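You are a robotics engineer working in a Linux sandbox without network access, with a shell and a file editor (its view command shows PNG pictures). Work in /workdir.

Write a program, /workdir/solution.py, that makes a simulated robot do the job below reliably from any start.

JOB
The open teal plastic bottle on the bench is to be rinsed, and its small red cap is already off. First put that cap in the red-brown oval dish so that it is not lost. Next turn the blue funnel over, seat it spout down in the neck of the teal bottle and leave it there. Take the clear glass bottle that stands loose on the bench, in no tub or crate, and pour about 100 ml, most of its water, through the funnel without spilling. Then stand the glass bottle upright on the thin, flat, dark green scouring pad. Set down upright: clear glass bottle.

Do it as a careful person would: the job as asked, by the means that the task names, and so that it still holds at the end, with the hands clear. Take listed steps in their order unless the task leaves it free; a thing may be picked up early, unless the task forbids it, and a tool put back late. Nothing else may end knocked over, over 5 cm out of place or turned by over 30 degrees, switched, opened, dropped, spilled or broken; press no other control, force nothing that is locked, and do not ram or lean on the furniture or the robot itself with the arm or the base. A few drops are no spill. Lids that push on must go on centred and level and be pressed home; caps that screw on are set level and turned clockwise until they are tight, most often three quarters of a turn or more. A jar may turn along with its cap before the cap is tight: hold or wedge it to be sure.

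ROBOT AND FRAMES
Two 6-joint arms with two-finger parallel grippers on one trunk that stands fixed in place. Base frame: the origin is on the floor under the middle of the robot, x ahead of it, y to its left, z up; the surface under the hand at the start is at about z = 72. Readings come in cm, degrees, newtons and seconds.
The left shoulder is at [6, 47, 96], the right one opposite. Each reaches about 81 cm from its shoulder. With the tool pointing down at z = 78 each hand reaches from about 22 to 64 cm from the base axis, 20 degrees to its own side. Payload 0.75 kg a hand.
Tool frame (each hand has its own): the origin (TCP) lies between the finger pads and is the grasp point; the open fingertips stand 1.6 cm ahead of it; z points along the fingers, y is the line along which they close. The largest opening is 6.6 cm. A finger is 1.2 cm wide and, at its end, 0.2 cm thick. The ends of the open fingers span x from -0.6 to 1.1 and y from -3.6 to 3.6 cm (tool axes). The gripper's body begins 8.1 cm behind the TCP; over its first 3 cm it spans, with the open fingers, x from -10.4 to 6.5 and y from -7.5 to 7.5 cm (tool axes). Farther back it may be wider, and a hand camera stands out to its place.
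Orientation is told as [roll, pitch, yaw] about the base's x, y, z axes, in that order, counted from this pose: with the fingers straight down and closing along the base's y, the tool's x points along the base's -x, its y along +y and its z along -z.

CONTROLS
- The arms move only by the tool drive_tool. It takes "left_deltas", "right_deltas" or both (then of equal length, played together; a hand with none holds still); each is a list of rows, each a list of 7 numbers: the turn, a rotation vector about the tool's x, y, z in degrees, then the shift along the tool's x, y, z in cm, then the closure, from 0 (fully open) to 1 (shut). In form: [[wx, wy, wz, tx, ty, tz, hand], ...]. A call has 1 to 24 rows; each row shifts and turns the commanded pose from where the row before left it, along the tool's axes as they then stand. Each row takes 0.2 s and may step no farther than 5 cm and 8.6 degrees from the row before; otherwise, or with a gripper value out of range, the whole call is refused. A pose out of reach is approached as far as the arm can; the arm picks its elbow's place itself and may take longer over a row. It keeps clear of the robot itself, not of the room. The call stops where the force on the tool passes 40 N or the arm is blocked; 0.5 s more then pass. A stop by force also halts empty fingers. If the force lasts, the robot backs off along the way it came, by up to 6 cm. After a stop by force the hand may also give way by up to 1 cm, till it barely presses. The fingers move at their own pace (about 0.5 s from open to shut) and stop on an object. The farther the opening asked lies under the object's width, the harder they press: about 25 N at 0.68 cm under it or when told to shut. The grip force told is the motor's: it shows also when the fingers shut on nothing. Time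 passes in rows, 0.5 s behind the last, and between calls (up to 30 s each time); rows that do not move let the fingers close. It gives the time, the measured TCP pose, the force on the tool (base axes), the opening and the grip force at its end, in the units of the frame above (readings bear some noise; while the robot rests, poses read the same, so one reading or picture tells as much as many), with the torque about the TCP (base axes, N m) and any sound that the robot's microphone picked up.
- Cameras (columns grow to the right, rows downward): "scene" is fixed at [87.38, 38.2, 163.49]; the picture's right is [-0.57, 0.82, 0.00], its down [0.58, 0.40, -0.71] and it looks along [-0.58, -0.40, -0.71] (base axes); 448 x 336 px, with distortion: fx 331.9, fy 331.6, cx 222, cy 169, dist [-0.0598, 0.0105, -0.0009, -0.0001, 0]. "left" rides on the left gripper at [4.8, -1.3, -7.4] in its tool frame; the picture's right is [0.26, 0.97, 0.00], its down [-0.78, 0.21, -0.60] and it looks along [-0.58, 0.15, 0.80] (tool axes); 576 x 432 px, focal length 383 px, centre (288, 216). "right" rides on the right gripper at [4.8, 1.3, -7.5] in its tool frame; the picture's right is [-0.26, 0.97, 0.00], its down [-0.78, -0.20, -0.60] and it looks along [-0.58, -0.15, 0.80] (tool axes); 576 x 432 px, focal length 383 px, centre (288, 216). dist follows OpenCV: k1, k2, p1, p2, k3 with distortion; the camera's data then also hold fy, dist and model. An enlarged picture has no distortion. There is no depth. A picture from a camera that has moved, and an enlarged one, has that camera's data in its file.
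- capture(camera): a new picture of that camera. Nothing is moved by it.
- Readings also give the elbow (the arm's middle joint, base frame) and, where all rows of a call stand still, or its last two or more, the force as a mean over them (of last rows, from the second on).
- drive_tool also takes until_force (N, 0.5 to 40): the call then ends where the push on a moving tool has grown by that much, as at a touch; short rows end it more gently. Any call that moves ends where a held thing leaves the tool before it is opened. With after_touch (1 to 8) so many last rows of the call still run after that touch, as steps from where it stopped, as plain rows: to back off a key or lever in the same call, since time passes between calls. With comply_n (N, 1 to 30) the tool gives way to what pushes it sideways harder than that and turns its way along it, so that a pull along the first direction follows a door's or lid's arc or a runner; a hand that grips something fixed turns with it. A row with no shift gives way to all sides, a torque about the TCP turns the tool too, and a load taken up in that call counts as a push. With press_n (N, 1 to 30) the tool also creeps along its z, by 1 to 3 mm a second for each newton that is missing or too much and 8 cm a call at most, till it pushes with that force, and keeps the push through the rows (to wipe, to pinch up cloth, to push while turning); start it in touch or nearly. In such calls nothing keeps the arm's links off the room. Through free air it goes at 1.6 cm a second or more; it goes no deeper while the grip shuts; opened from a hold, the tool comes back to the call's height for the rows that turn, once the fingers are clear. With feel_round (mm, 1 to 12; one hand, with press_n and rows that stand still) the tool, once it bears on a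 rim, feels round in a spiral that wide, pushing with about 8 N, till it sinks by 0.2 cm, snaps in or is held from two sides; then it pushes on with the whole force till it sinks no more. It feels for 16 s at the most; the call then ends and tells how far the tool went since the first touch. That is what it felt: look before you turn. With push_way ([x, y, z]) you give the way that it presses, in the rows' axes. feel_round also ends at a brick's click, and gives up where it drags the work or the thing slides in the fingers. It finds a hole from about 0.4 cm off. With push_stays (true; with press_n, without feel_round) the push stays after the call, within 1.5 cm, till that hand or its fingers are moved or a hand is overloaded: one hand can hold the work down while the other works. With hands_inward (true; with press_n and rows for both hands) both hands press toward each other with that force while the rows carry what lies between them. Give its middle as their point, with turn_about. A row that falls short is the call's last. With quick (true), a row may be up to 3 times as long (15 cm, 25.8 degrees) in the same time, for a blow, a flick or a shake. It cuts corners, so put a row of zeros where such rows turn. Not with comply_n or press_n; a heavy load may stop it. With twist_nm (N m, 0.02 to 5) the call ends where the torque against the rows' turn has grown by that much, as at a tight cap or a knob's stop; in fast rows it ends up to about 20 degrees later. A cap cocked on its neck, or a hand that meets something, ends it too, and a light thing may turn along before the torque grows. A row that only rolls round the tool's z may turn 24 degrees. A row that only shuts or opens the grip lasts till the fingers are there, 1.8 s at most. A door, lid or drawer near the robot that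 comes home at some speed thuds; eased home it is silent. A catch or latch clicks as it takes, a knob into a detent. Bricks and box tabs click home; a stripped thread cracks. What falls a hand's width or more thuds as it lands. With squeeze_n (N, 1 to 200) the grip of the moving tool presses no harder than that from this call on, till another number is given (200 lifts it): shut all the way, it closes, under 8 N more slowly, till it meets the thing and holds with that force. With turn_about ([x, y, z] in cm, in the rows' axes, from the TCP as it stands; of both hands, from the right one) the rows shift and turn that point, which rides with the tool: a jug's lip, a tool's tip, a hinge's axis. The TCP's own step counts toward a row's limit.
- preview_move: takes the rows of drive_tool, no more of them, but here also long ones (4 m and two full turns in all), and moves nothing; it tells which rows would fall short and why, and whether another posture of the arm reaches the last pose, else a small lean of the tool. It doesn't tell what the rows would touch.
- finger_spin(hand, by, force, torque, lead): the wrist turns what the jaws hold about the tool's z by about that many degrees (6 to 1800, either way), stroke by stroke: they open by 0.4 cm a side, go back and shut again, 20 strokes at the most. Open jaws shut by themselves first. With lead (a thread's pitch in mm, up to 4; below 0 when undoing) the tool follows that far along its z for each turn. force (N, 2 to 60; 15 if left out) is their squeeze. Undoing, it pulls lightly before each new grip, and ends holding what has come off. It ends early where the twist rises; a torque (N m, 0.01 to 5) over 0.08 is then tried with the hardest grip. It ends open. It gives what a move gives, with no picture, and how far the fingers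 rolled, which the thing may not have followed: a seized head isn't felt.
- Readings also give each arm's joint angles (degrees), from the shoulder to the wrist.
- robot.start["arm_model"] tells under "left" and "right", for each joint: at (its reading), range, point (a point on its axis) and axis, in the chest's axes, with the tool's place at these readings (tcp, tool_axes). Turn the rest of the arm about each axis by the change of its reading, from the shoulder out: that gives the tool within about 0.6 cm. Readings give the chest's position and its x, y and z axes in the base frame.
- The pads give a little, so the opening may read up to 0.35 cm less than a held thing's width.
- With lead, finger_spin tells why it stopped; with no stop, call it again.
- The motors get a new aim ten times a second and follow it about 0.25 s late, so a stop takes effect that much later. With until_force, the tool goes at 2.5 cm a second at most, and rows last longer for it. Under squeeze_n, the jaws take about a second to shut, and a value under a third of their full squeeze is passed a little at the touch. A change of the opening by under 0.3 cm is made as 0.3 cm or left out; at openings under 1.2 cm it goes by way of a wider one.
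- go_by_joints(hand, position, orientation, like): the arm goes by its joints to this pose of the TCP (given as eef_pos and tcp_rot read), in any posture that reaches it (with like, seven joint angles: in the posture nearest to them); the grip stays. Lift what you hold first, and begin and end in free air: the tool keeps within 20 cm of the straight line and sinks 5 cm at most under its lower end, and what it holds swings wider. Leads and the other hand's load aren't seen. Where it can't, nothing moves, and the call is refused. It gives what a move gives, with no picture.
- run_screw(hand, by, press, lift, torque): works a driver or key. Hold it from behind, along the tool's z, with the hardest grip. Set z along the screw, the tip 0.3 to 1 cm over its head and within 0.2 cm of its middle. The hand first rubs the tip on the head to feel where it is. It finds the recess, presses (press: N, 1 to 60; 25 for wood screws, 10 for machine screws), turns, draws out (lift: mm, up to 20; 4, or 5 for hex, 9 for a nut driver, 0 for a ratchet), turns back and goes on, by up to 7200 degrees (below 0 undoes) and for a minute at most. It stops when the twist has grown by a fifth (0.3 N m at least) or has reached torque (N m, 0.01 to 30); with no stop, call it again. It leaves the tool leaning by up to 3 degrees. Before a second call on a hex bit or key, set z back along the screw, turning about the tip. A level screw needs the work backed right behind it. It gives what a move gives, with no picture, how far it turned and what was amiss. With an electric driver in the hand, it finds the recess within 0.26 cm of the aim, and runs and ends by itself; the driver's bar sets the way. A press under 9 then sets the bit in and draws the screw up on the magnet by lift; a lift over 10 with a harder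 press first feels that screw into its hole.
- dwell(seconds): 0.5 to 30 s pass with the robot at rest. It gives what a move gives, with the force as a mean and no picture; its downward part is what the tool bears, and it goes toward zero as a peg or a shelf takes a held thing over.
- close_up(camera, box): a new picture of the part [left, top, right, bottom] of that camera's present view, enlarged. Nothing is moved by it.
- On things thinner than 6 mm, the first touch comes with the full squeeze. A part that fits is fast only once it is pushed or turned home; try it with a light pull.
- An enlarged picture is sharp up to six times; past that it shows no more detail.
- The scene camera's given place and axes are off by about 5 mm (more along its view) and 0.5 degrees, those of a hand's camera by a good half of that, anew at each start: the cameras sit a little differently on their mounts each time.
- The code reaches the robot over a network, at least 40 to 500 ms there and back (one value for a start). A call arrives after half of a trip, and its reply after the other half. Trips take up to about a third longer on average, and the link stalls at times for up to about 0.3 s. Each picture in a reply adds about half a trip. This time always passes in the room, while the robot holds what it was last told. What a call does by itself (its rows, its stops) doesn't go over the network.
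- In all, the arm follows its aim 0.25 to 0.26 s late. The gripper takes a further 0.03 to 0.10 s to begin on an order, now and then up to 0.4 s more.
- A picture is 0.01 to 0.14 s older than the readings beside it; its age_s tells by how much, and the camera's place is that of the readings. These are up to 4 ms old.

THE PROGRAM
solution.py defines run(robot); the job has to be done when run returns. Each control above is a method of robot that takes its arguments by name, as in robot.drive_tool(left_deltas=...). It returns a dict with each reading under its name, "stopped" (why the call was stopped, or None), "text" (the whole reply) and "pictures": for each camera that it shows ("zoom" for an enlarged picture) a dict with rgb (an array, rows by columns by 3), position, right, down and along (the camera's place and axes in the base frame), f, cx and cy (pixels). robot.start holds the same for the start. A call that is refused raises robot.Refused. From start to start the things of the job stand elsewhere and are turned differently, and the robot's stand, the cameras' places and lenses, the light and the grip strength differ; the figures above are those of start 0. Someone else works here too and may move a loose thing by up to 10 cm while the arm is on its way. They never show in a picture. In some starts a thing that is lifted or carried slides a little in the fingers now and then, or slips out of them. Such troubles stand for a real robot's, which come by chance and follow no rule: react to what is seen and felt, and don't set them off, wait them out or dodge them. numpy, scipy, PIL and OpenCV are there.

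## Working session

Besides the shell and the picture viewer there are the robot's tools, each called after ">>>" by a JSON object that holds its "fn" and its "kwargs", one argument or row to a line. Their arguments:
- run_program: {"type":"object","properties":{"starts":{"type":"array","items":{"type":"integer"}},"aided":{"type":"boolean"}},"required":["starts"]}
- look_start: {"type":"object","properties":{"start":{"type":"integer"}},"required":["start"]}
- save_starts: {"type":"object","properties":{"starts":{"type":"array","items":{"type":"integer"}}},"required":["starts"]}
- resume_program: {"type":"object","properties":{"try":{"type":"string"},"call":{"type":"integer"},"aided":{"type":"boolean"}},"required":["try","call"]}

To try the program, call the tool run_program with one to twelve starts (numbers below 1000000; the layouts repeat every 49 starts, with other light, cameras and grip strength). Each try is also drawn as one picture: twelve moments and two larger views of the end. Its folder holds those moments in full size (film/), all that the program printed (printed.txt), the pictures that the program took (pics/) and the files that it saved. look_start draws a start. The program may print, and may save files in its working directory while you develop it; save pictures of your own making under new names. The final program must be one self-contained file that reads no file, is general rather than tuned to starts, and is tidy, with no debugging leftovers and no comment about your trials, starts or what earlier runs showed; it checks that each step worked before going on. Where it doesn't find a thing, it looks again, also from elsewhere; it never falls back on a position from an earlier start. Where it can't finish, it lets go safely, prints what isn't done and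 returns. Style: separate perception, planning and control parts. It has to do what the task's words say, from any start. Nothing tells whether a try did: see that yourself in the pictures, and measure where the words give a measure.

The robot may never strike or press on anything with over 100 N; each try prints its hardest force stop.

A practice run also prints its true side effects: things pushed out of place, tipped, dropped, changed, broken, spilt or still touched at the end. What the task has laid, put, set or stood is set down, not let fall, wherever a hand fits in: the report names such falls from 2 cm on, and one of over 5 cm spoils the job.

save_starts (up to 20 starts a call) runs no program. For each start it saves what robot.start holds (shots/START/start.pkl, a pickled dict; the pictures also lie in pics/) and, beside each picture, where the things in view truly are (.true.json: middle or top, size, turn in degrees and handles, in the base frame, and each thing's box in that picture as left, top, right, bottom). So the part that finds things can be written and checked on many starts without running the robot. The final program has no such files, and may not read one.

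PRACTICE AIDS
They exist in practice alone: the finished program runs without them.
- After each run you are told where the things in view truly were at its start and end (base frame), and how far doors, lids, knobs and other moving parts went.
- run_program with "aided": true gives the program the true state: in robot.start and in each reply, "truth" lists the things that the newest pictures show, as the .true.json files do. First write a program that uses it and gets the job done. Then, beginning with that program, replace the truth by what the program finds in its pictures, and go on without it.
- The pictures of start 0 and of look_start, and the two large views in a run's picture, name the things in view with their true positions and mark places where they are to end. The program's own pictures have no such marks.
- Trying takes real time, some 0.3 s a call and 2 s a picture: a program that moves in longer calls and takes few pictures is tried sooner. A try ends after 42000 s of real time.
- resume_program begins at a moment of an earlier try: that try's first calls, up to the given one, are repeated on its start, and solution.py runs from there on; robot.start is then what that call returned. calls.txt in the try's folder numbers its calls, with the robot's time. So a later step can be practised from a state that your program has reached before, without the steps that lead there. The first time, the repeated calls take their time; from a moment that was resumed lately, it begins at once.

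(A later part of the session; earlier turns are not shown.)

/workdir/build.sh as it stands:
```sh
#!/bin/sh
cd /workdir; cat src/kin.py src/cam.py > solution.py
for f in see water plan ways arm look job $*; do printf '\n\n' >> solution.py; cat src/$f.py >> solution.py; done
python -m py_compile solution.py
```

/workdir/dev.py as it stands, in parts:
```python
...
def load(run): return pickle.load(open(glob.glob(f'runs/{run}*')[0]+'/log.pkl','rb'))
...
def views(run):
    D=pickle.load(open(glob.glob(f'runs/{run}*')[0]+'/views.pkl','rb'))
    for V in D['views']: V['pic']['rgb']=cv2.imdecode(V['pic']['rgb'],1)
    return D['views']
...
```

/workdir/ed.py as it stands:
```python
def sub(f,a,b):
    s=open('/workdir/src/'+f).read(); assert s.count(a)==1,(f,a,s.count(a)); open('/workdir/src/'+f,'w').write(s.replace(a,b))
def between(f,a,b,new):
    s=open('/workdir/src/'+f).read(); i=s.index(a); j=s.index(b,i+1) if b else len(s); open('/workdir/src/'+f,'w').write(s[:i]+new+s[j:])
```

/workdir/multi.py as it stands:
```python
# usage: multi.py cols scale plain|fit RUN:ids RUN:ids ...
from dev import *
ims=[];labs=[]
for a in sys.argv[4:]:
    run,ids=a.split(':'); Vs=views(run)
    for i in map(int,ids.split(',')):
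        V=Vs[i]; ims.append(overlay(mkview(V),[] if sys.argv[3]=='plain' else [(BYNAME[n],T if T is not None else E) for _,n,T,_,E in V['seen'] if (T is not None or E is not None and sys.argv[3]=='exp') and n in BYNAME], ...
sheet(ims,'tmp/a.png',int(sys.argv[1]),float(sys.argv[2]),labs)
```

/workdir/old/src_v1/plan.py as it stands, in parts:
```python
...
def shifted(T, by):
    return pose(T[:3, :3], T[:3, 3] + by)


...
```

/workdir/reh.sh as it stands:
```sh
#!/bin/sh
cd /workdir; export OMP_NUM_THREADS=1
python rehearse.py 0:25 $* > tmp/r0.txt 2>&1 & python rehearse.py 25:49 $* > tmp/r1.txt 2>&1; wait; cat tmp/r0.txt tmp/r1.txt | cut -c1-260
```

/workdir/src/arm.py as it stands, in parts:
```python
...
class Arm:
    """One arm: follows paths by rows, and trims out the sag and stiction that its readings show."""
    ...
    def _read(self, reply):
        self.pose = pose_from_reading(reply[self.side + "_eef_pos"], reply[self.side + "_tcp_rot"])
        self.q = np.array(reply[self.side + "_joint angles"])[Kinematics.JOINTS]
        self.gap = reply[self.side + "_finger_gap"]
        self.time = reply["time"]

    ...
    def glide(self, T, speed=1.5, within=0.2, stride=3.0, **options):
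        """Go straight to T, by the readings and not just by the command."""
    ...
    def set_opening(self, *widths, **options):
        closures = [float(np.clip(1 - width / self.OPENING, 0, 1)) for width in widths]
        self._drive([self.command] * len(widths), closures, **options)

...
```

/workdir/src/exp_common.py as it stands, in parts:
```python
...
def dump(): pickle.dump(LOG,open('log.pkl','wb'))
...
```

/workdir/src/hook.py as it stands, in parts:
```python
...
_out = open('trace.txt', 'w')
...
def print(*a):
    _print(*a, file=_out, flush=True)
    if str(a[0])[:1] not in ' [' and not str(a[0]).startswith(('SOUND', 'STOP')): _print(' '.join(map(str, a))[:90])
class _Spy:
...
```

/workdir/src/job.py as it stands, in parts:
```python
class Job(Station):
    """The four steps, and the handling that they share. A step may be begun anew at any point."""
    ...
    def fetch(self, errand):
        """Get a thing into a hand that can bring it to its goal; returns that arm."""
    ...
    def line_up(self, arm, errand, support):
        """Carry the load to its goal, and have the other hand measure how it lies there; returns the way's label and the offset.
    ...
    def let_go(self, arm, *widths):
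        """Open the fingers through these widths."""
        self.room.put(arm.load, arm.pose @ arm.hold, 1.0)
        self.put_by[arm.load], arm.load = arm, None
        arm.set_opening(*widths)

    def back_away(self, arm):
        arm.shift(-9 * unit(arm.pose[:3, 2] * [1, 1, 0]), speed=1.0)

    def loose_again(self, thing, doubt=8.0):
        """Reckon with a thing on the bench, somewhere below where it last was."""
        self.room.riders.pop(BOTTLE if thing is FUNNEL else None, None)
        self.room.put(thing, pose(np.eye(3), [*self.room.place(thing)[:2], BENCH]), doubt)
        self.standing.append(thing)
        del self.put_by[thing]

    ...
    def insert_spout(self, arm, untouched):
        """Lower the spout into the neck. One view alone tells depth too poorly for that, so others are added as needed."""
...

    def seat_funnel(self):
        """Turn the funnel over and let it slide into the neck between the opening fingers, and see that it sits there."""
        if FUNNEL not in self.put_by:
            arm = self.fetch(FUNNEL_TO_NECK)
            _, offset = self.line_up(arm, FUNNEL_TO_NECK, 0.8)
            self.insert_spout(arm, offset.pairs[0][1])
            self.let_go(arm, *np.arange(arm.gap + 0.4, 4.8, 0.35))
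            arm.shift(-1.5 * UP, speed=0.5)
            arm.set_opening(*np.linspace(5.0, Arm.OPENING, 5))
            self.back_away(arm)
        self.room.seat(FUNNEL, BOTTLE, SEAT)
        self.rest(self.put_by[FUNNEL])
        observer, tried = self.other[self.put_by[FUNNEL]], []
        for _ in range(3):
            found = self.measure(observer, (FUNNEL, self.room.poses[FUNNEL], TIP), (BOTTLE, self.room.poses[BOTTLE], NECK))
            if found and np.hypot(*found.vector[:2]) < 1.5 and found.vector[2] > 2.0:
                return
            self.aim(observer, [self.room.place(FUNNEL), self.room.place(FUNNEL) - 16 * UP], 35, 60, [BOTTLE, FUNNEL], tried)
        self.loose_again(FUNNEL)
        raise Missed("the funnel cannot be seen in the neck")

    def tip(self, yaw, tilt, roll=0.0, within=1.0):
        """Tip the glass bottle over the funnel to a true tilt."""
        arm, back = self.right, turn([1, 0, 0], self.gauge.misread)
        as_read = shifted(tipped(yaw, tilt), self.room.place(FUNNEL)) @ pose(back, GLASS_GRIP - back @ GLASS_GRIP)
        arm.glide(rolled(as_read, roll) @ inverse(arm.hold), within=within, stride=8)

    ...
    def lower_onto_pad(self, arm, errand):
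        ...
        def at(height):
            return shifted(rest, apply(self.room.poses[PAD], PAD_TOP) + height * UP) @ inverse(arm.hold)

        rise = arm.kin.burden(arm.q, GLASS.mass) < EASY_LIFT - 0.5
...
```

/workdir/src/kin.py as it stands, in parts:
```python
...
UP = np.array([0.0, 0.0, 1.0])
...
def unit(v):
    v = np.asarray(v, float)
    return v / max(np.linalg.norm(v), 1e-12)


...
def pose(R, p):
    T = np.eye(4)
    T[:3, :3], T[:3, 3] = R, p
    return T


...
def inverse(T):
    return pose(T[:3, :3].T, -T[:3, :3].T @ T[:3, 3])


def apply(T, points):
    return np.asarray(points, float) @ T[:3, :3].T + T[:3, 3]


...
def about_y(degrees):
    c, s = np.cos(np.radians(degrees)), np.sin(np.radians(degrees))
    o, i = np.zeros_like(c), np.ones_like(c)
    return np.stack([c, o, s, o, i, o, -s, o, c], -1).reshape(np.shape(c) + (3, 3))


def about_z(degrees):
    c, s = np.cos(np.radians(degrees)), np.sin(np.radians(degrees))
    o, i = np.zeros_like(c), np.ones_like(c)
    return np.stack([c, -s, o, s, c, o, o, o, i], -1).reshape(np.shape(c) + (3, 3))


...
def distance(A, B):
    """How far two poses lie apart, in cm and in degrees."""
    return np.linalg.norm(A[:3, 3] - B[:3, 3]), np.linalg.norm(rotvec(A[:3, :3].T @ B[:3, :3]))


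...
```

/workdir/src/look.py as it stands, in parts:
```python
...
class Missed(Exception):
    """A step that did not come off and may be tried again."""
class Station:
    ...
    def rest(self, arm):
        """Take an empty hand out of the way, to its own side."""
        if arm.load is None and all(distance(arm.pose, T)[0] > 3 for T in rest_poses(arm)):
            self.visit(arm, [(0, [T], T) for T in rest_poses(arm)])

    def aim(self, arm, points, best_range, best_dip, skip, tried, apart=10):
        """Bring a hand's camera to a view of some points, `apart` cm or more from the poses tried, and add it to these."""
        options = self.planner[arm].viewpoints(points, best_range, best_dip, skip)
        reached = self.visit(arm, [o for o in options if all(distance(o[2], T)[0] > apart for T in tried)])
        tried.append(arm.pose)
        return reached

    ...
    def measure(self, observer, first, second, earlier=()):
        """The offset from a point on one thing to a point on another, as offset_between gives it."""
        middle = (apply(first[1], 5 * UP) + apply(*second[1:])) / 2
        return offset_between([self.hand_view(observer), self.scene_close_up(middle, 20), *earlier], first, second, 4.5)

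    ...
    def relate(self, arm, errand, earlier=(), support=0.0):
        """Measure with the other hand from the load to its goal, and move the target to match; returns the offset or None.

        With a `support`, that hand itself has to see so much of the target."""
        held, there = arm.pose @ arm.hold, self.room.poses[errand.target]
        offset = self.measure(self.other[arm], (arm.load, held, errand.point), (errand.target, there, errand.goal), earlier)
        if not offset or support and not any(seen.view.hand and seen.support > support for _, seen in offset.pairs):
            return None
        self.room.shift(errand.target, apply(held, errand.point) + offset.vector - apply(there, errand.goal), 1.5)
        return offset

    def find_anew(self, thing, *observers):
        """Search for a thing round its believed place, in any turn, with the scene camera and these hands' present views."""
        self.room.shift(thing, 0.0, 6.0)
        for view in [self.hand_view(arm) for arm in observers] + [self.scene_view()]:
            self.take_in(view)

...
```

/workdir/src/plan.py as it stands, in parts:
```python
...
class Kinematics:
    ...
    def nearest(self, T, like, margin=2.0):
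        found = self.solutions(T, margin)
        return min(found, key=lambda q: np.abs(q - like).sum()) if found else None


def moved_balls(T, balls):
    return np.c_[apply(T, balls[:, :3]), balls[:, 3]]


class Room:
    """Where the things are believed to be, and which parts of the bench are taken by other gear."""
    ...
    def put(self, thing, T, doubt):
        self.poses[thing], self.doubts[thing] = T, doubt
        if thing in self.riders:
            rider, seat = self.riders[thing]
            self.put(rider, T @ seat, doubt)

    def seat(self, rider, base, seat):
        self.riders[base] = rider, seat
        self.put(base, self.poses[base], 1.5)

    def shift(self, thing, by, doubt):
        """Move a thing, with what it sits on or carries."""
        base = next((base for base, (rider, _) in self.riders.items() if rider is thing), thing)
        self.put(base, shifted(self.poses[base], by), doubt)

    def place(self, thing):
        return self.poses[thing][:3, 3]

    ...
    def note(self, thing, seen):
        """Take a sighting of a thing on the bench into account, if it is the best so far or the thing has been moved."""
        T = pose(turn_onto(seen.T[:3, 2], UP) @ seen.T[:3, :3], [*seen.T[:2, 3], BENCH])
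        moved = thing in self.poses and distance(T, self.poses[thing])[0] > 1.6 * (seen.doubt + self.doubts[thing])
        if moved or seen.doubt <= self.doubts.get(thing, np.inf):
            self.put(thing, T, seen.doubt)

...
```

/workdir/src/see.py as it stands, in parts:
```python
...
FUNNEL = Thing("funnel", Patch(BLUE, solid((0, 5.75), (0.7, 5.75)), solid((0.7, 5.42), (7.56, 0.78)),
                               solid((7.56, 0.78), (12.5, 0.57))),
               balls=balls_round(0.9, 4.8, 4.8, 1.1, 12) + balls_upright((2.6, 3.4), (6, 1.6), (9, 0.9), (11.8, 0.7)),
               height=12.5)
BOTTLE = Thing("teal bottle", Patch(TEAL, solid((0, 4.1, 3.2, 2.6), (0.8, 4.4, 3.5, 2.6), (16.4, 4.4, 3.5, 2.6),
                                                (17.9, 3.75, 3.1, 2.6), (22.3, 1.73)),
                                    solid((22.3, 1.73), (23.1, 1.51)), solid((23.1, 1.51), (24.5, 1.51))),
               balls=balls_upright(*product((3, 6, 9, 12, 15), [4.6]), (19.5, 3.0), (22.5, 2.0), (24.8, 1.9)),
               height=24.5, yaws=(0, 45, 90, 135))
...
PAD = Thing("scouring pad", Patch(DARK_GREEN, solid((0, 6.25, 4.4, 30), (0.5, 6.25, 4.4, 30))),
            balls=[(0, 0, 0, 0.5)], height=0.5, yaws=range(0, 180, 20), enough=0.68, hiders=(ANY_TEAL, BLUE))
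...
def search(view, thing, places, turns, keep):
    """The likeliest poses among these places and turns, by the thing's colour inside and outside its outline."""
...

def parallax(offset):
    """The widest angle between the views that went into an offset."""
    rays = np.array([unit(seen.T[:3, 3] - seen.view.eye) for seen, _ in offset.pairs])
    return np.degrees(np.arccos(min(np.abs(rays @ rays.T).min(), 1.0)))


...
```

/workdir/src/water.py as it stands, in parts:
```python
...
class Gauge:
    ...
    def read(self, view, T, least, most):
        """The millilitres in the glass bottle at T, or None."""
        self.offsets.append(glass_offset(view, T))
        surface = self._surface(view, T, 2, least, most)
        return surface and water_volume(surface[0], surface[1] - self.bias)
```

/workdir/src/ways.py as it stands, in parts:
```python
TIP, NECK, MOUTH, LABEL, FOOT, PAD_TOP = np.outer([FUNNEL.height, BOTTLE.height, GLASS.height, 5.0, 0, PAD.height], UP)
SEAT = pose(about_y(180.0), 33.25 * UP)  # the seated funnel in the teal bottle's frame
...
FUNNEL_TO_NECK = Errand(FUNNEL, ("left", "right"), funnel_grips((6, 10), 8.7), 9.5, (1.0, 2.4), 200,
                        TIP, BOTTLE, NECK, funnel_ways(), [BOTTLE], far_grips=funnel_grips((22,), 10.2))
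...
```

```bash
cd /workdir && python - <<'EOF'
import re,glob,numpy as np
rows=[]
for d in sorted(glob.glob('runs/04[4-9]_*')+glob.glob('runs/05*')):
    try: L=open(d+'/trace.txt').read().splitlines()
    except: continue
    for k,l in enumerate(L):
        m=re.search(r'OFFSET glass bottle -> (\w+).* \[(.+?)\] expected \[(.+?)\]',l)
        if m:
            e=np.array(m[3].split(),float); v=np.array(m[2].split(),float)
            def sup(cam,n):
                for x in L[k-4:k]:
                    mm=re.search(cam+r' track '+n+r'.*sup (\S+)',x)
                    if mm: return float(mm[1])
                return 0
            kind='funnel' if m[1]=='funnel' else 'pad1' if e[2]<-5.2 else 'pad2' if e[2]<-2 else 'end'
            rows.append((kind,sup('(?:left|right)','glass'),sup('scene','glass'),np.hypot(*(v-e)[:2]),(v-e)[2],d[-3:]))
for kind in ('funnel','pad1','pad2'):
    print(kind); R=sorted(r[1:] for r in rows if r[0]==kind)
    print('  '.join(f'{a:.2f}/{b:.2f}:{c:.1f}' for a,b,c,_,_ in R))
EOF
cat src/ways.py; cat exp.sh src/e7.py; sed -n 145,160p runs/050_start432/calls.txt | cut -c1-150
```

```text
funnel
0.56/0.66:1.6  0.59/0.00:2.7  0.59/0.53:1.6  0.59/0.56:1.3  0.61/0.61:2.3  0.61/0.62:1.9  0.62/0.71:3.7  0.63/0.59:2.6  0.64/0.64:0.4  0.65/0.69:1.1  0.65/0.73:3.3  0.66/0.73:0.4  0.68/0.00:0.6  0.68/0.00:2.2  0.69/0.53:2.5  0.69/0.55:2.6  0.69/0.64:1.8  0.70/0.78:0.4  0.72/0.57:0.8  0.73/0.51:6.7  0.73/0.68:1.8  0.73/0.76:1.5  0.74/0.56:1.1  0.74/0.70:1.8  0.74/0.76:2.4  0.75/0.64:0.4  0.76/0.62:0.4  0.78/0.66:2.6  0.78/0.84:1.1  0.79/0.00:1.7  0.79/0.71:1.1  0.79/0.71:1.5  0.79/0.89:1.2  0.80/0.00:2.6  0.81/0.47:3.4  0.81/0.81:2.2  0.82/0.00:1.8  0.82/0.61:0.7  0.83/0.69:2.1  0.83/0.72:1.4  0.84/0.61:3.7  0.84/0.63:2.3  0.84/0.66:1.5  0.86/0.54:2.8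  0.86/0.56:1.8  0.86/0.69:1.8  0.86/0.74:2.8  0.86/0.77:5.3  0.86/0.78:0.7  0.86/0.84:1.1  0.87/0.00:1.6  0.88/0.71:4.3  0.88/0.74:4.1  0.88/0.77:1.5  0.88/0.78:1.1  0.88/0.79:5.0  0.90/0.46:0.6  0.90/0.69:0.8  0.90/0.84:1.6  0.91/0.00:0.5  0.91/0.62:1.4  0.91/0.78:1.4  0.93/0.00:0.6  0.93/0.00:1.0  0.93/0.54:1.1  0.93/0.93:1.6  0.94/0.74:1.6  0.96/0.47:1.0  0.96/0.73:1.1  0.96/0.92:1.8  0.98/0.00:1.9  0.98/0.71:1.3  0.99/0.74:1.3
pad1
0.00/0.51:4.9  0.00/0.69:2.6  0.46/0.69:2.2  0.47/0.65:0.8  0.48/0.00:3.5  0.48/0.62:2.8  0.50/0.66:1.7  0.53/0.68:3.9  0.54/0.71:2.4  0.55/0.59:1.6  0.56/0.54:2.2  0.61/0.71:3.0  0.64/0.67:1.6  0.66/0.00:0.2  0.67/0.00:0.1  0.72/0.00:6.3  0.72/0.56:3.8  0.73/0.00:6.3  0.73/0.74:0.9  0.73/0.76:0.5  0.74/0.00:5.8  0.74/0.00:6.2  0.74/0.68:0.2  0.74/0.71:1.9  0.76/0.00:1.4  0.76/0.00:2.0  0.76/0.61:0.4  0.76/0.73:0.5  0.77/0.62:1.3  0.78/0.00:3.3  0.78/0.00:5.2  0.78/0.62:0.6  0.78/0.62:2.7  0.78/0.72:1.4  0.79/0.51:2.2  0.79/0.72:0.4  0.80/0.62:5.9  0.81/0.60:1.3  0.81/0.68:2.0  0.82/0.61:2.4  0.83/0.00:3.8  0.83/0.58:2.5  0.84/0.57:1.0  0.84/0.59:4.0  0.84/0.69:2.1  0.85/0.66:2.1  0.85/0.71:2.2  0.86/0.59:2.3  0.86/0.71:1.0  0.86/0.71:1.3  0.88/0.54:0.2  0.88/0.66:5.6  0.88/0.82:0.8  0.89/0.62:0.9  0.89/0.62:1.1  0.89/0.62:2.6  0.89/0.63:1.0  0.89/0.66:3.5  0.89/0.68:1.4  0.90/0.66:1.4  0.90/0.69:2.3  0.90/0.76:0.1  0.91/0.68:2.8  0.91/0.75:1.5  0.91/0.89:1.2  0.92/0.69:2.1  0.92/0.93:1.1  0.93/0.00:0.6  0.93/0.00:3.7  0.93/0.54:3.2  0.93/0.68:2.3  0.93/0.73:1.0  0.93/0.81:2.1  0.94/0.00:0.5  0.94/0.54:2.7  0.94/0.64:1.0  0.94/0.64:2.1  0.94/0.70:1.4  0.94/0.77:1.2  0.95/0.56:2.1  0.95/0.59:3.7  0.95/0.74:2.3  0.96/0.60:3.4  0.96/0.61:6.6  0.96/0.69:2.6  0.96/0.73:0.8  0.96/0.74:1.5  0.97/0.73:2.0  0.99/0.79:2.9  1.00/0.68:0.6
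pad2
0.46/0.64:0.4  0.46/0.68:1.1  0.52/0.00:3.0  0.52/0.49:0.5  0.52/0.60:1.3  0.57/0.65:0.6  0.61/0.56:0.5  0.61/0.57:0.4  0.61/0.78:0.2  0.62/0.61:0.4  0.64/0.00:0.6  0.64/0.75:0.5  0.65/0.54:0.3  0.66/0.54:0.3  0.66/0.67:0.2  0.66/0.70:0.4  0.67/0.53:0.5  0.68/0.52:2.8  0.68/0.60:0.1  0.70/0.55:0.2  0.71/0.55:0.6  0.71/0.59:0.4  0.72/0.64:0.3  0.74/0.00:0.3  0.74/0.00:0.3  0.74/0.59:0.6  0.74/0.68:0.3  0.74/0.70:2.5  0.77/0.52:0.3  0.78/0.00:0.7  0.78/0.64:0.3  0.78/0.64:0.7  0.79/0.54:0.6  0.79/0.56:0.1  0.79/0.62:0.3  0.80/0.64:0.6  0.80/0.72:0.5  0.81/0.47:2.5  0.81/0.58:0.2  0.81/0.60:0.0  0.82/0.49:0.9  0.82/0.64:0.5  0.82/0.68:0.4  0.82/0.69:0.5  0.84/0.63:0.4  0.84/0.74:0.4  0.84/0.78:0.6  0.86/0.00:0.4  0.86/0.49:0.5  0.86/0.51:2.5  0.87/0.00:0.3  0.87/0.63:0.9  0.88/0.75:0.1  0.88/0.79:0.3  0.89/0.00:0.6  0.89/0.49:0.2  0.89/0.56:0.6  0.89/0.64:0.1  0.89/0.64:0.4  0.90/0.59:0.5  0.91/0.00:0.0  0.91/0.70:0.8  0.92/0.59:0.7  0.92/0.81:1.0  0.93/0.56:0.2  0.93/0.57:2.2  0.94/0.61:0.6  0.94/0.64:0.3  0.94/0.81:0.1  0.94/0.81:0.3  0.94/0.93:0.2  0.94/0.94:3.8  0.96/0.00:1.0  0.96/0.64:0.3  0.96/0.75:0.6  0.99/0.61:0.2  0.99/0.81:1.7
TIP, NECK, MOUTH, LABEL, FOOT, PAD_TOP = np.outer([FUNNEL.height, BOTTLE.height, GLASS.height, 5.0, 0, PAD.height], UP)
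SEAT = pose(about_y(180.0), 33.25 * UP)  # the seated funnel in the teal bottle's frame
GLASS_GRIP = 7.8 * UP
OUTFLOW = MOUTH + [0, 0.17, 0]  # the glass bottle pours while its water stands above this point


def approaches(backs, direction):
    """Stations on the way in to a grip, with their cost: the farther out they begin, the safer if the thing has been moved."""
    return [(2.5 * first, -np.outer(backs[first:], direction)) for first in (0, 1)]


def cap_grips():
    """Grips are (cost, the tool's pose in the thing's frame, stations on the way in)."""
    return [(abs(90 - dip) / 30, pose(R, 2.55 * UP), -np.outer((10, 5), R[:, 2]))
            for azimuth, dip in product(range(-180, 180, 15), (90, 75, 60, 48, 105, 120)) for R in [tool_axes(azimuth, dip)]]


def funnel_grips(dips, height):
    """Grips on the spout. From a nearly level one a roll of the wrist turns the funnel over; a steeper one reaches farther."""
    return [(dip / 10 + cost, pose(R, height * UP), stations)
            for azimuth, dip in product(range(-180, 180, 10), dips) for R in [tool_axes(azimuth, dip)]
            for cost, stations in approaches((16.5, 12, 8, 4.5, 2), R[:, 2])]


def glass_grips():
    """Grips just above the label, from which the hand's camera sees the water."""
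    return [(abs(dip - 20) / 5 + cost, pose(tool_axes(azimuth, dip), GLASS_GRIP + 0.7 * ahead), stations)
            for azimuth, dip in product(range(-180, 180, 10), (20, 25)) for ahead in [about_z(azimuth)[:, 0]]
            for cost, stations in approaches((17.5, 13, 8.5, 4.5), ahead)]


def centred(hold):
    """A round thing's pose in the tool's frame once the fingers have shut on it, with the hand on its -x side."""
    axis = unit(hold[:3, 2] * [1, 0, 1])
    return pose(np.c_[np.cross([0, 1, 0], axis), [0, 1, 0], axis], hold[:3, 3] * [1, 0, 1])


def setting_ways(height):
    """Ways are (cost, the load's key poses about its goal, label)."""
    return [(0, [shifted(T, 9 * UP), T], T) for yaw in range(0, 360, 12) for T in [pose(about_z(yaw), height * UP)]]


def funnel_ways():
    """Spout down into the neck, and the hand back from there."""
    over = [pose(about_z(yaw) @ about_y(180.0), TIP) for yaw in range(0, 360, 8)]
    return [(0, [shifted(T, 7 * UP), shifted(T, -UP), shifted(T, -UP - 9 * T[:3, 0])], T) for T in over]


def pouring_ways():
    """From upright to the full tilt, and to the pose in which the water is read."""
    return [(0, [tipped(yaw, tilt) for tilt in (0, 35, 70, 85, 100)] + [rolled(tipped(yaw, 80), -25)], yaw)
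            for yaw in range(-90, 120, 10)]


def standing_ways(lengthwise):
    """In the middle of the pad or, where the hand has no room there, towards one of its ends.

    They slope down and away from the robot, so that the shoulder need not rise on them."""
    return [(5 * abs(end), [shifted(T, 9 * UP - 6 * T[:3, 0]), shifted(T, 4 * UP), T, shifted(T, -9 * T[:3, 0])], T)
            for yaw, end in product(range(0, 360, 10), (0, 1, -1)) for T in [pose(about_z(yaw), 2.4 * end * lengthwise)]]


def tipped(yaw, tilt):
    """The glass bottle's pose about the middle of the funnel's rim, tipped to its left by `tilt` degrees."""
    R = about_z(yaw) @ turn([1, 0, 0], -tilt)
    if tilt < 70:
        return pose(R, apply(tipped(yaw, 70), GLASS_GRIP) + 9 * ramp(tilt, 70, 0) * UP - R @ GLASS_GRIP)
    mouth = about_z(yaw) @ [0, -2.0, np.interp(tilt, (70, 80, 90), (7.5, 5.4, 4.4))]
    return pose(R, mouth - R @ MOUTH)


def rolled(T, degrees):
    """The glass bottle rolled about its axis, which shows its underside to the hand's camera, with the wrist left in place."""
    return shifted(T, abs(degrees) * (0.34 * UP - 0.07 * T[:3, 0])) @ pose(about_z(degrees), FOOT)


def pouring_tilt(volume):
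    """The tilt at which the glass bottle pours till this many millilitres are left."""
    tilts = np.arange(101.0, 80.0, -0.5)
    ups = [turn([1, 0, 0], -tilt)[2] for tilt in tilts]
    return np.interp(volume, [water_volume(up, up @ OUTFLOW) for up in ups], tilts)


# A thing, the hands that may take it, its grips and how high up it may come to be held; the finger gaps that mean it is held
# and the squeeze for it; the point on it that goes to a goal on a target, the ways about that goal and the things that it may
# touch there; the mass that has to be raised on those ways, and further grips that serve only to fetch it nearer.
Errand = namedtuple("Errand", "thing sides grips highest widths squeeze point target goal ways skip lifted far_grips",
                    defaults=[0.0, []])
CAP_TO_DISH = Errand(CAP, ("left", "right"), cap_grips(), np.inf, (3.0, 3.9), 12, FOOT, DISH, FOOT, setting_ways(0.9), [DISH])
FUNNEL_TO_NECK = Errand(FUNNEL, ("left", "right"), funnel_grips((6, 10), 8.7), 9.5, (1.0, 2.4), 200,
                        TIP, BOTTLE, NECK, funnel_ways(), [BOTTLE], far_grips=funnel_grips((22,), 10.2))
GLASS_TO_FUNNEL = Errand(GLASS, ("right",), glass_grips(), 9.8, (4.8, 6.0), 200,
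                         LABEL, FUNNEL, FOOT, pouring_ways(), [], GLASS.mass)
GLASS_TO_PAD = Errand(GLASS, ("right", "left"), glass_grips(), 12.0, (4.8, 6.0), 200, FOOT, PAD, PAD_TOP, None, [PAD])
#!/bin/sh
cd /workdir; cat src/kin.py > solution.py; sed "s/PLANHERE/$2/" src/$1.py >> solution.py; python -m py_compile solution.py
import pickle
PLAN = PLANHERE
def run(robot):
    s = robot.start; LOG = []
    ahead = np.array([-np.sin(np.radians(20)), 0, np.cos(np.radians(20))])
    state = {}
    def drive(rows):
        state['r'] = robot.drive_tool(right_deltas=[[float(a) for a in r] for r in rows])
    def snap(tag):
        r = state['r']; p = robot.capture(camera='right')
        LOG.append(dict(tag=tag, cam='right', pic=p['pictures']['right'], T=pose_from_reading(r['right_eef_pos'], r['right_tcp_rot']), gap=r['right_finger_gap'], time=r['time']))
    drive([[0, 0, 0, *(-1.0 * ahead), 1]] * 13); drive([[0] * 6 + [1]] * 5)
    tilt = 78.0; snap(tilt)
    for goal, wait, look in PLAN:
        n = max(1, int(np.ceil(abs(goal - tilt) / 4)))
        drive([[*(-(goal - tilt) / n * ahead), 0, 0, 0, 1]] * n + [[0] * 6 + [1]] * wait); tilt = goal
        if look: snap(tilt)
    pickle.dump(LOG, open('log.pkl', 'wb'))
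145 244.2 s drive_tool
146 245.3 s drive_tool
147 245.5 s capture
148 245.9 s capture
149 249.6 s drive_tool
150 251.5 s drive_tool
151 253.6 s drive_tool
152 255.5 s drive_tool
153 257.2 s drive_tool
154 258.9 s drive_tool
155 260.0 s drive_tool
156 265.6 s drive_tool
157 269.2 s drive_tool
158 269.4 s capture
159 269.7 s close_up
160 272.0 s drive_tool
```

```bash
cd /workdir && python - <<'EOF'
import re,glob,numpy as np
for d in sorted(glob.glob('runs/04[4-9]_*')+glob.glob('runs/05*')):
    try: L=open(d+'/trace.txt').read().splitlines()
    except: continue
    prev=None
    for k,l in enumerate(L):
        m=re.search(r'OFFSET glass bottle -> scouring pad \[(.+?)\] expected \[(.+?)\]',l)
        if m:
            e=np.array(m[2].split(),float); v=np.array(m[1].split(),float)
            if -5.2<=e[2]<-2 and np.hypot(*(v-e)[:2])>1.5:
                print(d); print('\n'.join(re.sub(r' +',' ',x) for x in (L[prev-4:prev+1] if prev else [])+L[k-4:k+1]))
                print('   END',*[x for x in L[k+1:] if 'OFFSET' in x][:1])
            prev=k
EOF
```

```text
runs/045_start301
 v72 c236 left track glass bottle: [46.1 -3.74 72.32] ax [0.1 0. 0.99] sup 0.60 vis 1.00 
 v72 c236 left track scouring pad: [51.73 -2.7 79.27] ax [0.01 0. 1. ] sup 0.47 vis 1.00 
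 v73 c237 scene track glass bottle: [49.13 -3.2 74.67] ax [0.02 0.04 1. ] sup 0.63 vis 1.00 
 v73 c237 scene track scouring pad: NONE
 OFFSET glass bottle -> scouring pad [5.64 1.04 7.45] expected [ 0.03 -0.13 0.79]
 v82 c270 left track glass bottle: [48.56 -6.45 84.18] ax [ 0.11 -0.21 0.97] sup 0.94 vis 1.00 
 v82 c270 left track scouring pad: [50.13 -3.35 77.93] ax [0. 0.01 1. ] sup 0.51 vis 0.97 
 v83 c271 scene track glass bottle: [ 48.14 -10.13 83.77] ax [ 0.02 -0.19 0.98] sup 0.94 vis 1.00 
 v83 c271 scene track scouring pad: NONE
 OFFSET glass bottle -> scouring pad [ 1.57 3.1 -5.75] expected [ 2.18 6.87 -3.32]
   END   OFFSET glass bottle -> scouring pad None expected [ 0.03 -0.21 -4.13]
runs/046_start312
 v57 c207 left track glass bottle: [ 53.21 -17.59 81.41] ax [-0.02 -0.08 1. ] sup 0.72 vis 1.00 
 v57 c207 left track scouring pad: [56.8 -9.21 71.28] ax [-0.09 0.11 0.99] sup 0.91 vis 1.00 
 v58 c208 scene track glass bottle: [ 52.15 -17.31 80.26] ax [ 0.14 -0.08 0.99] sup 0.56 vis 1.00 
 v58 c208 scene track scouring pad: [58.28 -7.87 74.92] ax [-0.08 -0.06 1. ] sup 0.54 vis 1.00 
 OFFSET glass bottle -> scouring pad [ 3.36 8.6 -9.35] expected [ 1.08 5.57 -8.8 ]
 v60 c214 left track glass bottle: [57.95 -9.24 76.54] ax [-0.18 -0.02 0.98] sup 0.68 vis 1.00 
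 v60 c214 left track scouring pad: [56.8 -9.2 71.3] ax [-0.09 0.12 0.99] sup 0.77 vis 1.00 
 v61 c215 scene track glass bottle: [57.18 -8.26 77.24] ax [ 0.13 -0.06 0.99] sup 0.52 vis 1.00 
 v61 c215 scene track scouring pad: [53.56 -7.54 73.14] ax [0. 0.02 1. ] sup 0.46 vis 1.00 
 OFFSET glass bottle -> scouring pad [-2.64 1.25 -2.55] expected [-0.1 0.04 -4.02]
   END   OFFSET glass bottle -> scouring pad [0.76 0.59 2.28] expected [0.97 0.26 1.39]
runs/048_start329
 v64 c221 left track glass bottle: [ 63.82 -20.47 80.86] ax [-0.02 0.07 1. ] sup 0.93 vis 1.00 
 v64 c221 left track scouring pad: [ 67.09 -14.07 71.64] ax [0. 0.1 1. ] sup 0.97 vis 1.00 
 v65 c222 scene track glass bottle: [ 59.71 -20.99 79.07] ax [0.01 0. 1. ] sup 0.68 vis 1.00 
 v65 c222 scene track scouring pad: [ 65.84 -12.54 75.23] ax [-0.11 -0.03 0.99] sup 0.56 vis 1.00 
 OFFSET glass bottle -> scouring pad [ 2.92 6.65 -8.43] expected [ 3.84 4.54 -8.56]
 v67 c227 left track glass bottle: [ 67.13 -13.92 76.86] ax [-0.1 0.11 0.99] sup 0.74 vis 1.00 
 v67 c227 left track scouring pad: [ 67.08 -14.05 71.67] ax [0.01 0.1 1. ] sup 0.97 vis 1.00 
 v68 c228 scene track glass bottle: [ 62.01 -15.11 73.09] ax [-0.04 0.02 1. ] sup 0.70 vis 1.00 
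 v68 c228 scene track scouring pad: [ 62.22 -12.47 73.82] ax [ 0. -0.02 1. ] sup 0.49 vis 1.00 
 OFFSET glass bottle -> scouring pad [-2.31 1.24 -2.96] expected [-0.07 0.05 -4.19]
   END   OFFSET glass bottle -> scouring pad [ 0.4  -0.02  1.45] expected [-0.3  -0.22  0.94]
runs/048_start331
 v80 c242 left track glass bottle: [ 65.79 -20.77 72.49] ax [-0.09 -0.01 1. ] sup 0.61 vis 1.00 
 v80 c242 left track scouring pad: [ 65.28 -21.01 68.91] ax [-0.08 0.05 1. ] sup 0.62 vis 1.00 
 v81 c243 scene track glass bottle: [ 62.33 -21.54 73.16] ax [0.01 0.01 1. ] sup 0.56 vis 1.00 
 v81 c243 scene track scouring pad: NONE
 OFFSET glass bottle -> scouring pad [-0.55 -0.21 -3.08] expected [-0.09 -0.01 -3.96]
 v82 c253 left track glass bottle: [ 63.12 -20.07 72.33] ax [0.06 0.03 1. ] sup 0.99 vis 1.00 
 v82 c253 left track scouring pad: [ 65.33 -21.05 68.92] ax [-0.07 0.04 1. ] sup 0.55 vis 1.00 
 v83 c254 scene track glass bottle: [ 62.2 -22.4 71.18] ax [0.02 0.03 1. ] sup 0.81 vis 1.00 
 v83 c254 scene track scouring pad: [ 61.31 -21.08 68.38] ax [-0.1 0.09 0.99] sup 0.47 vis 1.00 
 OFFSET glass bottle -> scouring pad [-1. 1.56 -0.92] expected [-0.46 -0.1 -2.02]
   END
runs/048_start332
 v83 c308 left track glass bottle: [ 60.3 -20.28 80.3 ] ax [-0.11 -0.16 0.98] sup 0.97 vis 1.00 
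 v83 c308 left track scouring pad: [ 66.45 -14.26 71.9 ] ax [-0.05 0.02 1. ] sup 0.98 vis 1.00 
 v84 c309 scene track glass bottle: [ 59.06 -18.75 76.81] ax [-0.07 -0.12 0.99] sup 0.73 vis 1.00 
 v84 c309 scene track scouring pad: [ 61.79 -14.55 67.05] ax [-0.41 0.02 0.91] sup 0.60 vis 1.00 
 OFFSET glass bottle -> scouring pad [ 4.85 5.85 -7.09] expected [ 2.98 5.03 -8.43]
 v86 c315 left track glass bottle: [ 66.01 -14.7 77.87] ax [-0.02 -0.02 1. ] sup 0.93 vis 1.00 
 v86 c315 left track scouring pad: [ 66.43 -14.3 71.91] ax [-0.05 0.02 1. ] sup 0.99 vis 1.00 
 v87 c316 scene track glass bottle: [ 65.89 -13.44 76.83] ax [0.08 0.13 0.99] sup 0.57 vis 1.00 
 v87 c316 scene track scouring pad: [ 63.69 -12.38 72.47] ax [-0.02 -0.04 1. ] sup 0.56 vis 1.00 
 OFFSET glass bottle -> scouring pad [-1.77 1.46 -3.87] expected [-0.14 -0.05 -3.91]
   END   OFFSET glass bottle -> scouring pad [-0.72 -0.6   1.12] expected [-0.46 -0.27  1.  ]
runs/049_start332
 v69 c236 left track glass bottle: [ 59.31 -20.27 80.42] ax [-0.06 -0.02 1. ] sup 0.93 vis 1.00 
 v69 c236 left track scouring pad: [ 66.43 -14.35 71.95] ax [-0.05 0.02 1. ] sup 0.99 vis 1.00 
 v70 c237 scene track glass bottle: [ 59.59 -18.54 79.87] ax [ 0.05 -0.08 1. ] sup 0.54 vis 1.00 
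 v70 c237 scene track scouring pad: [ 66.49 -12.95 72.55] ax [-0.04 -0.11 0.99] sup 0.63 vis 0.92 
 OFFSET glass bottle -> scouring pad [ 6.67 6.01 -7.69] expected [ 3.71 4.89 -8.85]
 v72 c243 left track glass bottle: [ 66.71 -14.73 77.77] ax [-0.12 0.02 0.99] sup 0.81 vis 1.00 
 v72 c243 left track scouring pad: [ 66.45 -14.39 71.93] ax [-0.05 0.02 1. ] sup 0.96 vis 1.00 
 v73 c244 scene track glass bottle: [ 67.07 -12.6 78.18] ax [ 0.07 -0.1 0.99] sup 0.47 vis 1.00 
 v73 c244 scene track scouring pad: [ 63.82 -12.43 72.76] ax [-0.01 -0.04 1. ] sup 0.54 vis 1.00 
 OFFSET glass bottle -> scouring pad [-2.11 0.97 -4.09] expected [ 0.2 0.01 -4.05]
   END   OFFSET glass bottle -> scouring pad [-0.69 -0.24  1.09] expected [-0.46 -0.09  0.64]
runs/049_start383
 v72 c273 left track glass bottle: [ 63.98 -24.64 80.59] ax [-0.03 -0.04 1. ] sup 0.55 vis 1.00 
 v72 c273 left track scouring pad: [ 66.91 -18.74 71.1 ] ax [-0.03 0.07 1. ] sup 0.96 vis 1.00 
 v73 c274 scene track glass bottle: [ 61.43 -25.73 78.27] ax [ 0.07 -0.06 1. ] sup 0.59 vis 1.00 
 v73 c274 scene track scouring pad: [ 66.01 -18.43 72.9 ] ax [-0.03 -0.09 1. ] sup 0.54 vis 0.96 
 OFFSET glass bottle -> scouring pad [ 2.3 7.26 -8.22] expected [ 2.67 5.69 -7.35]
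 v75 c279 left track glass bottle: [ 66.42 -17.77 76.13] ax [-0.03 -0.07 1. ] sup 0.86 vis 1.00 
 v75 c279 left track scouring pad: [ 67.04 -18.87 71.05] ax [-0.03 0.08 1. ] sup 0.88 vis 1.00 
 v76 c280 scene track glass bottle: [ 63.67 -18.43 73.71] ax [ 0.04 -0.02 1. ] sup 0.51 vis 1.00 
 v76 c280 scene track scouring pad: [ 61.66 -17.6 72.58] ax [-0.01 -0.01 1. ] sup 0.49 vis 1.00 
 OFFSET glass bottle -> scouring pad [-2. 1.54 -2.1 ] expected [-0.04 -0.08 -4.09]
   END   OFFSET glass bottle -> scouring pad [ 0.32 -0.76  1.89] expected [ 0.06 -0.82  1.46]
runs/050_start339
 v62 c226 left track glass bottle: [ 60.49 -18.47 80.67] ax [-0.02 -0.04 1. ] sup 0.66 vis 1.00 
 v62 c226 left track scouring pad: [ 66.66 -18.19 71.95] ax [-0.01 0.03 1. ] sup 1.00 vis 1.00 
 v63 c227 scene track glass bottle: NONE
 v63 c227 scene track scouring pad: [ 66.67 -15.77 75.24] ax [-0.13 -0.03 0.99] sup 0.88 vis 1.00 
 OFFSET glass bottle -> scouring pad [ 6.17 0.29 -8.22] expected [ 6.11 0.12 -8.62]
 v65 c232 left track glass bottle: [ 69.67 -18.42 75.46] ax [ 0. -0.15 0.99] sup 0.52 vis 1.00 
 v65 c232 left track scouring pad: [ 66.68 -18.24 71.92] ax [-0.01 0.03 1. ] sup 1.00 vis 1.00 
 v66 c233 scene track glass bottle: NONE
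 v66 c233 scene track scouring pad: [ 66.69 -15.72 75.31] ax [-0.12 -0.04 0.99] sup 0.66 vis 1.00 
 OFFSET glass bottle -> scouring pad [-3. 0.2 -3.04] expected [ 0.02 -0.1 -3.91]
   END   OFFSET glass bottle -> scouring pad [3.01 1.46 2.69] expected [-0.48 -0.14  0.97]
```

```bash
cd /workdir && cat > tmp/e14.py <<'EOF'
from ed import *
sub('plan.py','''        moved = thing in self.poses and distance(T, self.poses[thing])[0] > 1.6 * (seen.doubt + self.doubts[thing])
        if moved or seen.doubt <= self.doubts.get(thing, np.inf):''','''        elsewhere = thing in self.poses and distance(T, self.poses[thing])[0] > 1.6 * (seen.doubt + self.doubts[thing])
        whole = seen.view.hand is None or seen.in_view > 0.9  # a part of a near thing may pass for all of a far one
        if elsewhere and whole or seen.doubt <= self.doubts.get(thing, np.inf):''')
sub('plan.py','''        return min(found, key=lambda q: np.abs(q - like).sum()) if found else None
''','''        return min(found, key=lambda q: np.abs(q - like).sum()) if found else None

    def drawn_in(self, T, most):
        """The pose T, drawn towards the shoulder by up to `most` cm if it would stretch the arm to its end."""
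        span = T[:3, 3] - self.hand * T[:3, 2] - self.shoulder
        excess = np.linalg.norm(span) - np.linalg.norm(self.upper) - self.fore + 2.0
        return shifted(T, -np.clip(excess, 0, most) * unit(span * [1, 1, 0]))
''')
sub('job.py','''            return shifted(rest, apply(self.room.poses[PAD], PAD_TOP) + height * UP) @ inverse(arm.hold)
''','''            landing = shifted(rest, apply(self.room.poses[PAD], PAD_TOP)) @ inverse(arm.hold)
            return shifted(arm.kin.drawn_in(landing, 1.6), height * UP)
''')
sub('see.py','''def parallax(offset):''','''def well_seen(offset, support):
    """Whether a hand has seen the second thing of an offset with this support, and the first either clearly or not alone."""
    return any(b.view.hand and b.support > support and (a.support > 0.55 or len(offset.pairs) > 1) for a, b in offset.pairs)


def parallax(offset):''')
sub('look.py','''        if not offset or support and not any(seen.view.hand and seen.support > support for _, seen in offset.pairs):''',
'''        if not offset or support and not well_seen(offset, support):''')
between('job.py','    def seat_funnel','    def tip(self','''    def spout_depth(self, observer):
        """How far the tip of the funnel is below the rim of the neck, or None if it is not seen within the neck."""
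        found = self.measure(observer, (FUNNEL, self.room.poses[FUNNEL], TIP), (BOTTLE, self.room.poses[BOTTLE], NECK))
        return found.vector[2] if found and np.hypot(*found.vector[:2]) < 1.5 and found.vector[2] > -0.5 else None

    def release_funnel(self, arm):
        """Let the funnel slide into the neck between the opening fingers. If it sticks askew, push it on by its spout."""
        self.let_go(arm, *np.arange(arm.gap + 0.4, 4.8, 0.35))
        self.room.seat(FUNNEL, BOTTLE, SEAT)
        arm.shift(-1.5 * UP, speed=0.5)
        arm.set_opening(*np.linspace(5.0, Arm.OPENING, 5))
        low = arm.pose
        for _ in range(3):
            depth = self.spout_depth(self.other[arm])
            if depth is None or depth > 2.0:
                break
            arm.glide(shifted(low, UP), speed=0.5)
            arm.set_opening(*np.linspace(6.0, 0, 10), squeeze_n=6)
            arm.glide(low, speed=0.5)
            arm.set_opening(*np.arange(arm.gap + 0.4, Arm.OPENING, 0.35), Arm.OPENING)
        self.back_away(arm)

    def seat_funnel(self):
        """Turn the funnel over and put its spout into the neck, and see that it sits there."""
        if FUNNEL not in self.put_by:
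            self.find_anew(BOTTLE)
            arm = self.fetch(FUNNEL_TO_NECK)
            _, offset = self.line_up(arm, FUNNEL_TO_NECK, 0.8)
            self.insert_spout(arm, offset.pairs[0][1])
            self.release_funnel(arm)
        self.room.seat(FUNNEL, BOTTLE, SEAT)
        self.rest(self.put_by[FUNNEL])
        observer, tried = self.other[self.put_by[FUNNEL]], []
        for _ in range(3):
            if self.spout_depth(observer) is not None:
                return
            self.aim(observer, [self.room.place(FUNNEL), self.room.place(FUNNEL) - 16 * UP], 35, 60, [BOTTLE, FUNNEL], tried)
        self.loose_again(FUNNEL)
        raise Missed("the funnel cannot be seen in the neck")

''')
EOF
PYTHONPATH=. python tmp/e14.py
cat > src/r1.py <<'EOF'

_START = _pk.loads(bytes.fromhex('STARTHEX'))
def run(robot):
    spy = _ROBOT[0] = _Spy(robot); now = robot.start; spy.start = _START
    try:
        job = Job(spy); arm = job.right
        for a in job.other: a._read(now); a.command = a.pose.copy()
        job.room.put(BOTTLE, pose(about_z(YAW), [52.8, -17.9, 71.6]), 1.5)
        arm.load, arm.hold, arm.width = FUNNEL, inverse(arm.pose) @ pose(about_y(180.0), [53.0, -18.0, 108.8]), arm.gap
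        job.release_funnel(arm)
        print('depth', job.spout_depth(job.left))
    finally:
        _pk.dump(dict(views=_VIEWS, free=None, extra=_LOG), open('views.pkl', 'wb')); _out.close()
EOF
python - <<'EOF'
import pickle,numpy as np
D=pickle.load(open('/workdir/runs/050_start432/views.pkl','rb'))
for s in D['views'][37]['seen']: print(s[1], np.degrees(np.arctan2(s[2][1,0],s[2][0,0])))
EOF
ls shots | tr '\n' ' '
```

```text
teal bottle 25.546092696960432
0 1 10 11 12 13 14 15 16 17 18 19 2 20 21 22 23 24 25 26 27 28 29 3 30 31 32 33 34 35 36 37 38 39 4 40 41 42 43 44 45 46 47 48 5 6 7 8 9 
```

>>> {"fn": "save_starts", "kwargs": {
  "starts": [432]
}}

```text
shots/432: start.pkl, 
```

```bash
cd /workdir && cat > mkres.sh <<'EOF'
#!/bin/sh
# mkres.sh START SCRIPT : solution.py = program + hook + src/SCRIPT.py with the start's data
cd /workdir; ./build.sh hook $2
python - $1 <<'PY'
import pickle,sys,numpy as np
S=pickle.load(open(f'shots/{sys.argv[1]}/start.pkl','rb'))
for p in S['pictures'].values(): p['rgb']=p['rgb'].shape
S.pop('truth',None)
s=open('solution.py').read().replace("'STARTHEX'))","'%s'))\nfor _p in _START['pictures'].values(): _p['rgb'] = np.zeros(_p['rgb'], np.uint8)"%pickle.dumps(S).hex())
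open('solution.py','w').write(s)
PY
EOF
chmod +x mkres.sh; sed -i 's/YAW/25.5/' src/r1.py; ./mkres.sh 432 r1; python -m py_compile solution.py; wc -c solution.py
```

```text
111850 solution.py
```

>>> {"fn": "resume_program", "kwargs": {
  "try": "050_start432",
  "call": 146
}}

```text
start 432: the program ran to its end; ended at 261 s after 10 calls; force stops 0; side effects: none; picture: runs/052_start432/film.png
truly, at the start (base frame, cm): 
truly, at the end (base frame, cm): lid middle [36.6, 27.7, 73.8], turned -26.0 degrees; soap dish middle [36.1, 27.7, 73.5], turned -171.0 degrees; funnel middle [53.0, -17.4, 99.0], turned 96.0 degrees; thick bleach bottle middle [53.1, -18.4, 85.1], turned 13.0 degrees; dirty bottle middle [36.6, -24.7, 83.4], turned -38.0 degrees; scouring pad middle [66.1, -18.7, 72.3], its own corners [[62.5, -11.5, 72.3], [60.7, -23.9, 72.3], [69.4, -25.7, 72.5], [71.1, -13.3, 72.3]], 100% lying open; clean bottle middle [71.3, -61.9, 84.2], turned 156.0 degrees; clean bottle middle [62.5, -66.6, 84.2], turned 9.0 degrees
depth 3.6174827569431116
```

```bash
cd /workdir && python - <<'EOF'
s=open('src/r1.py').read()
s=s.replace("        job.release_funnel(arm)\n","""        arm.load = None; job.let_go = lambda *a: None
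        def once(name):
            setattr(arm, name, lambda *a, **k: delattr(arm, name))
        once('shift'); once('set_opening')
        job.release_funnel(arm)
""")
open('src/r2.py','w').write(s)
EOF
./mkres.sh 432 r2
```

```text
(no output)
```

>>> {"fn": "resume_program", "kwargs": {
  "try": "050_start432",
  "call": 151
}}

```text
start 432: the program ran to its end; ended at 282 s after 19 calls; force stops 0; side effects: none; picture: runs/053_start432/film.png
truly, at the start (base frame, cm): 
truly, at the end (base frame, cm): lid middle [36.6, 27.7, 73.8], turned -26.0 degrees; soap dish middle [36.1, 27.7, 73.5], turned -171.0 degrees; funnel middle [54.1, -18.1, 99.0], turned 5.0 degrees; thick bleach bottle middle [53.1, -18.2, 85.1], turned 17.0 degrees; dirty bottle middle [36.6, -24.7, 83.4], turned -38.0 degrees; scouring pad middle [66.1, -18.7, 72.3], its own corners [[62.5, -11.5, 72.3], [60.7, -23.9, 72.3], [69.4, -25.7, 72.5], [71.1, -13.3, 72.3]], 100% lying open; clean bottle middle [71.3, -61.9, 84.2], turned 156.0 degrees; clean bottle middle [62.5, -66.6, 84.2], turned 9.0 degrees
depth 3.76980353140651
```

```bash
cd /workdir && cut -c1-160 runs/053_start432/trace.txt; python multi.py 4 0.55 plain 053_start432:3,4,5,6
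```

```text
  v3 c1 left track funnel: [ 52.16 -19.8  106.9 ] ax [ 0.18  0.12 -0.98] sup 0.85 vis 1.00 
  v3 c1 left track teal bottle: [ 53.33 -17.93  71.18] ax [0.01 0.01 1.  ] sup 0.89 vis 0.27 
  v4 c2 scene track funnel: [ 50.21 -21.69 106.72] ax [ 0.13  0.17 -0.98] sup 0.91 vis 1.00 
  v4 c2 scene track teal bottle: [ 52.19 -19.44  71.6 ] ax [-0.  0.  1.] sup 0.78 vis 1.00 
  OFFSET funnel -> teal bottle [-0.25 -0.33  0.67] expected [0.   0.   3.75]
  v5 c13 left track funnel: [ 54.13 -17.34 104.56] ax [-0.1  -0.04 -0.99] sup 0.71 vis 1.00 
  v5 c13 left track teal bottle: [ 52.57 -16.63  71.65] ax [ 0.01 -0.01  1.  ] sup 0.74 vis 0.26 
  v6 c14 scene track funnel: [ 52.72 -18.86 104.98] ax [-0.05 -0.02 -1.  ] sup 0.78 vis 1.00 
  v6 c14 scene track teal bottle: [ 52.08 -19.32  71.46] ax [-0.  0.  1.] sup 0.74 vis 1.00 
  OFFSET funnel -> teal bottle [0.3  0.23 3.79] expected [0.   0.   3.75]
  v7 c18 left track funnel: [ 54.33 -17.56 104.49] ax [-0.09 -0.04 -1.  ] sup 0.76 vis 1.00 
  v7 c18 left track teal bottle: [ 53.02 -17.45  71.49] ax [0.   0.01 1.  ] sup 0.86 vis 0.27 
  v8 c19 scene track funnel: [ 52.82 -18.76 105.21] ax [-0.04 -0.02 -1.  ] sup 0.79 vis 1.00 
  v8 c19 scene track teal bottle: [ 52.13 -19.27  71.56] ax [-0.  0.  1.] sup 0.74 vis 1.00 
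  OFFSET funnel -> teal bottle [0.23 0.25 3.77] expected [0.   0.   3.75]
depth 3.76980353140651
```

View /workdir/tmp/a.png

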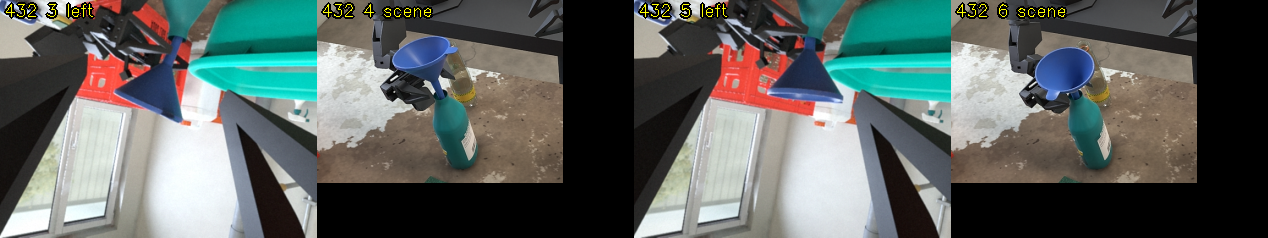

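```bash
cd /workdir && ./build.sh hook && mkdir -p old/v14 && cp src/{kin,cam,see,water,plan,ways,arm,look,job,hook}.py old/v14/; ./reh.sh q
```

```text
11 ok  368s llr  LIFT 12.4 r:tip (18)
13 ok  376s llr  LIFT 11.2 r:line_up/glass (19)
16 ok  365s llr  LIFT 11.3 r:tip (19)
bad 0
29 ok  377s llr  things -0.3 r:stand_glass (18)
32 ok  363s llr  things 0.9 r:stand_glass (16)
45 ok  390s llr  LIFT 11.7 r:tip (20)
bad 0
```

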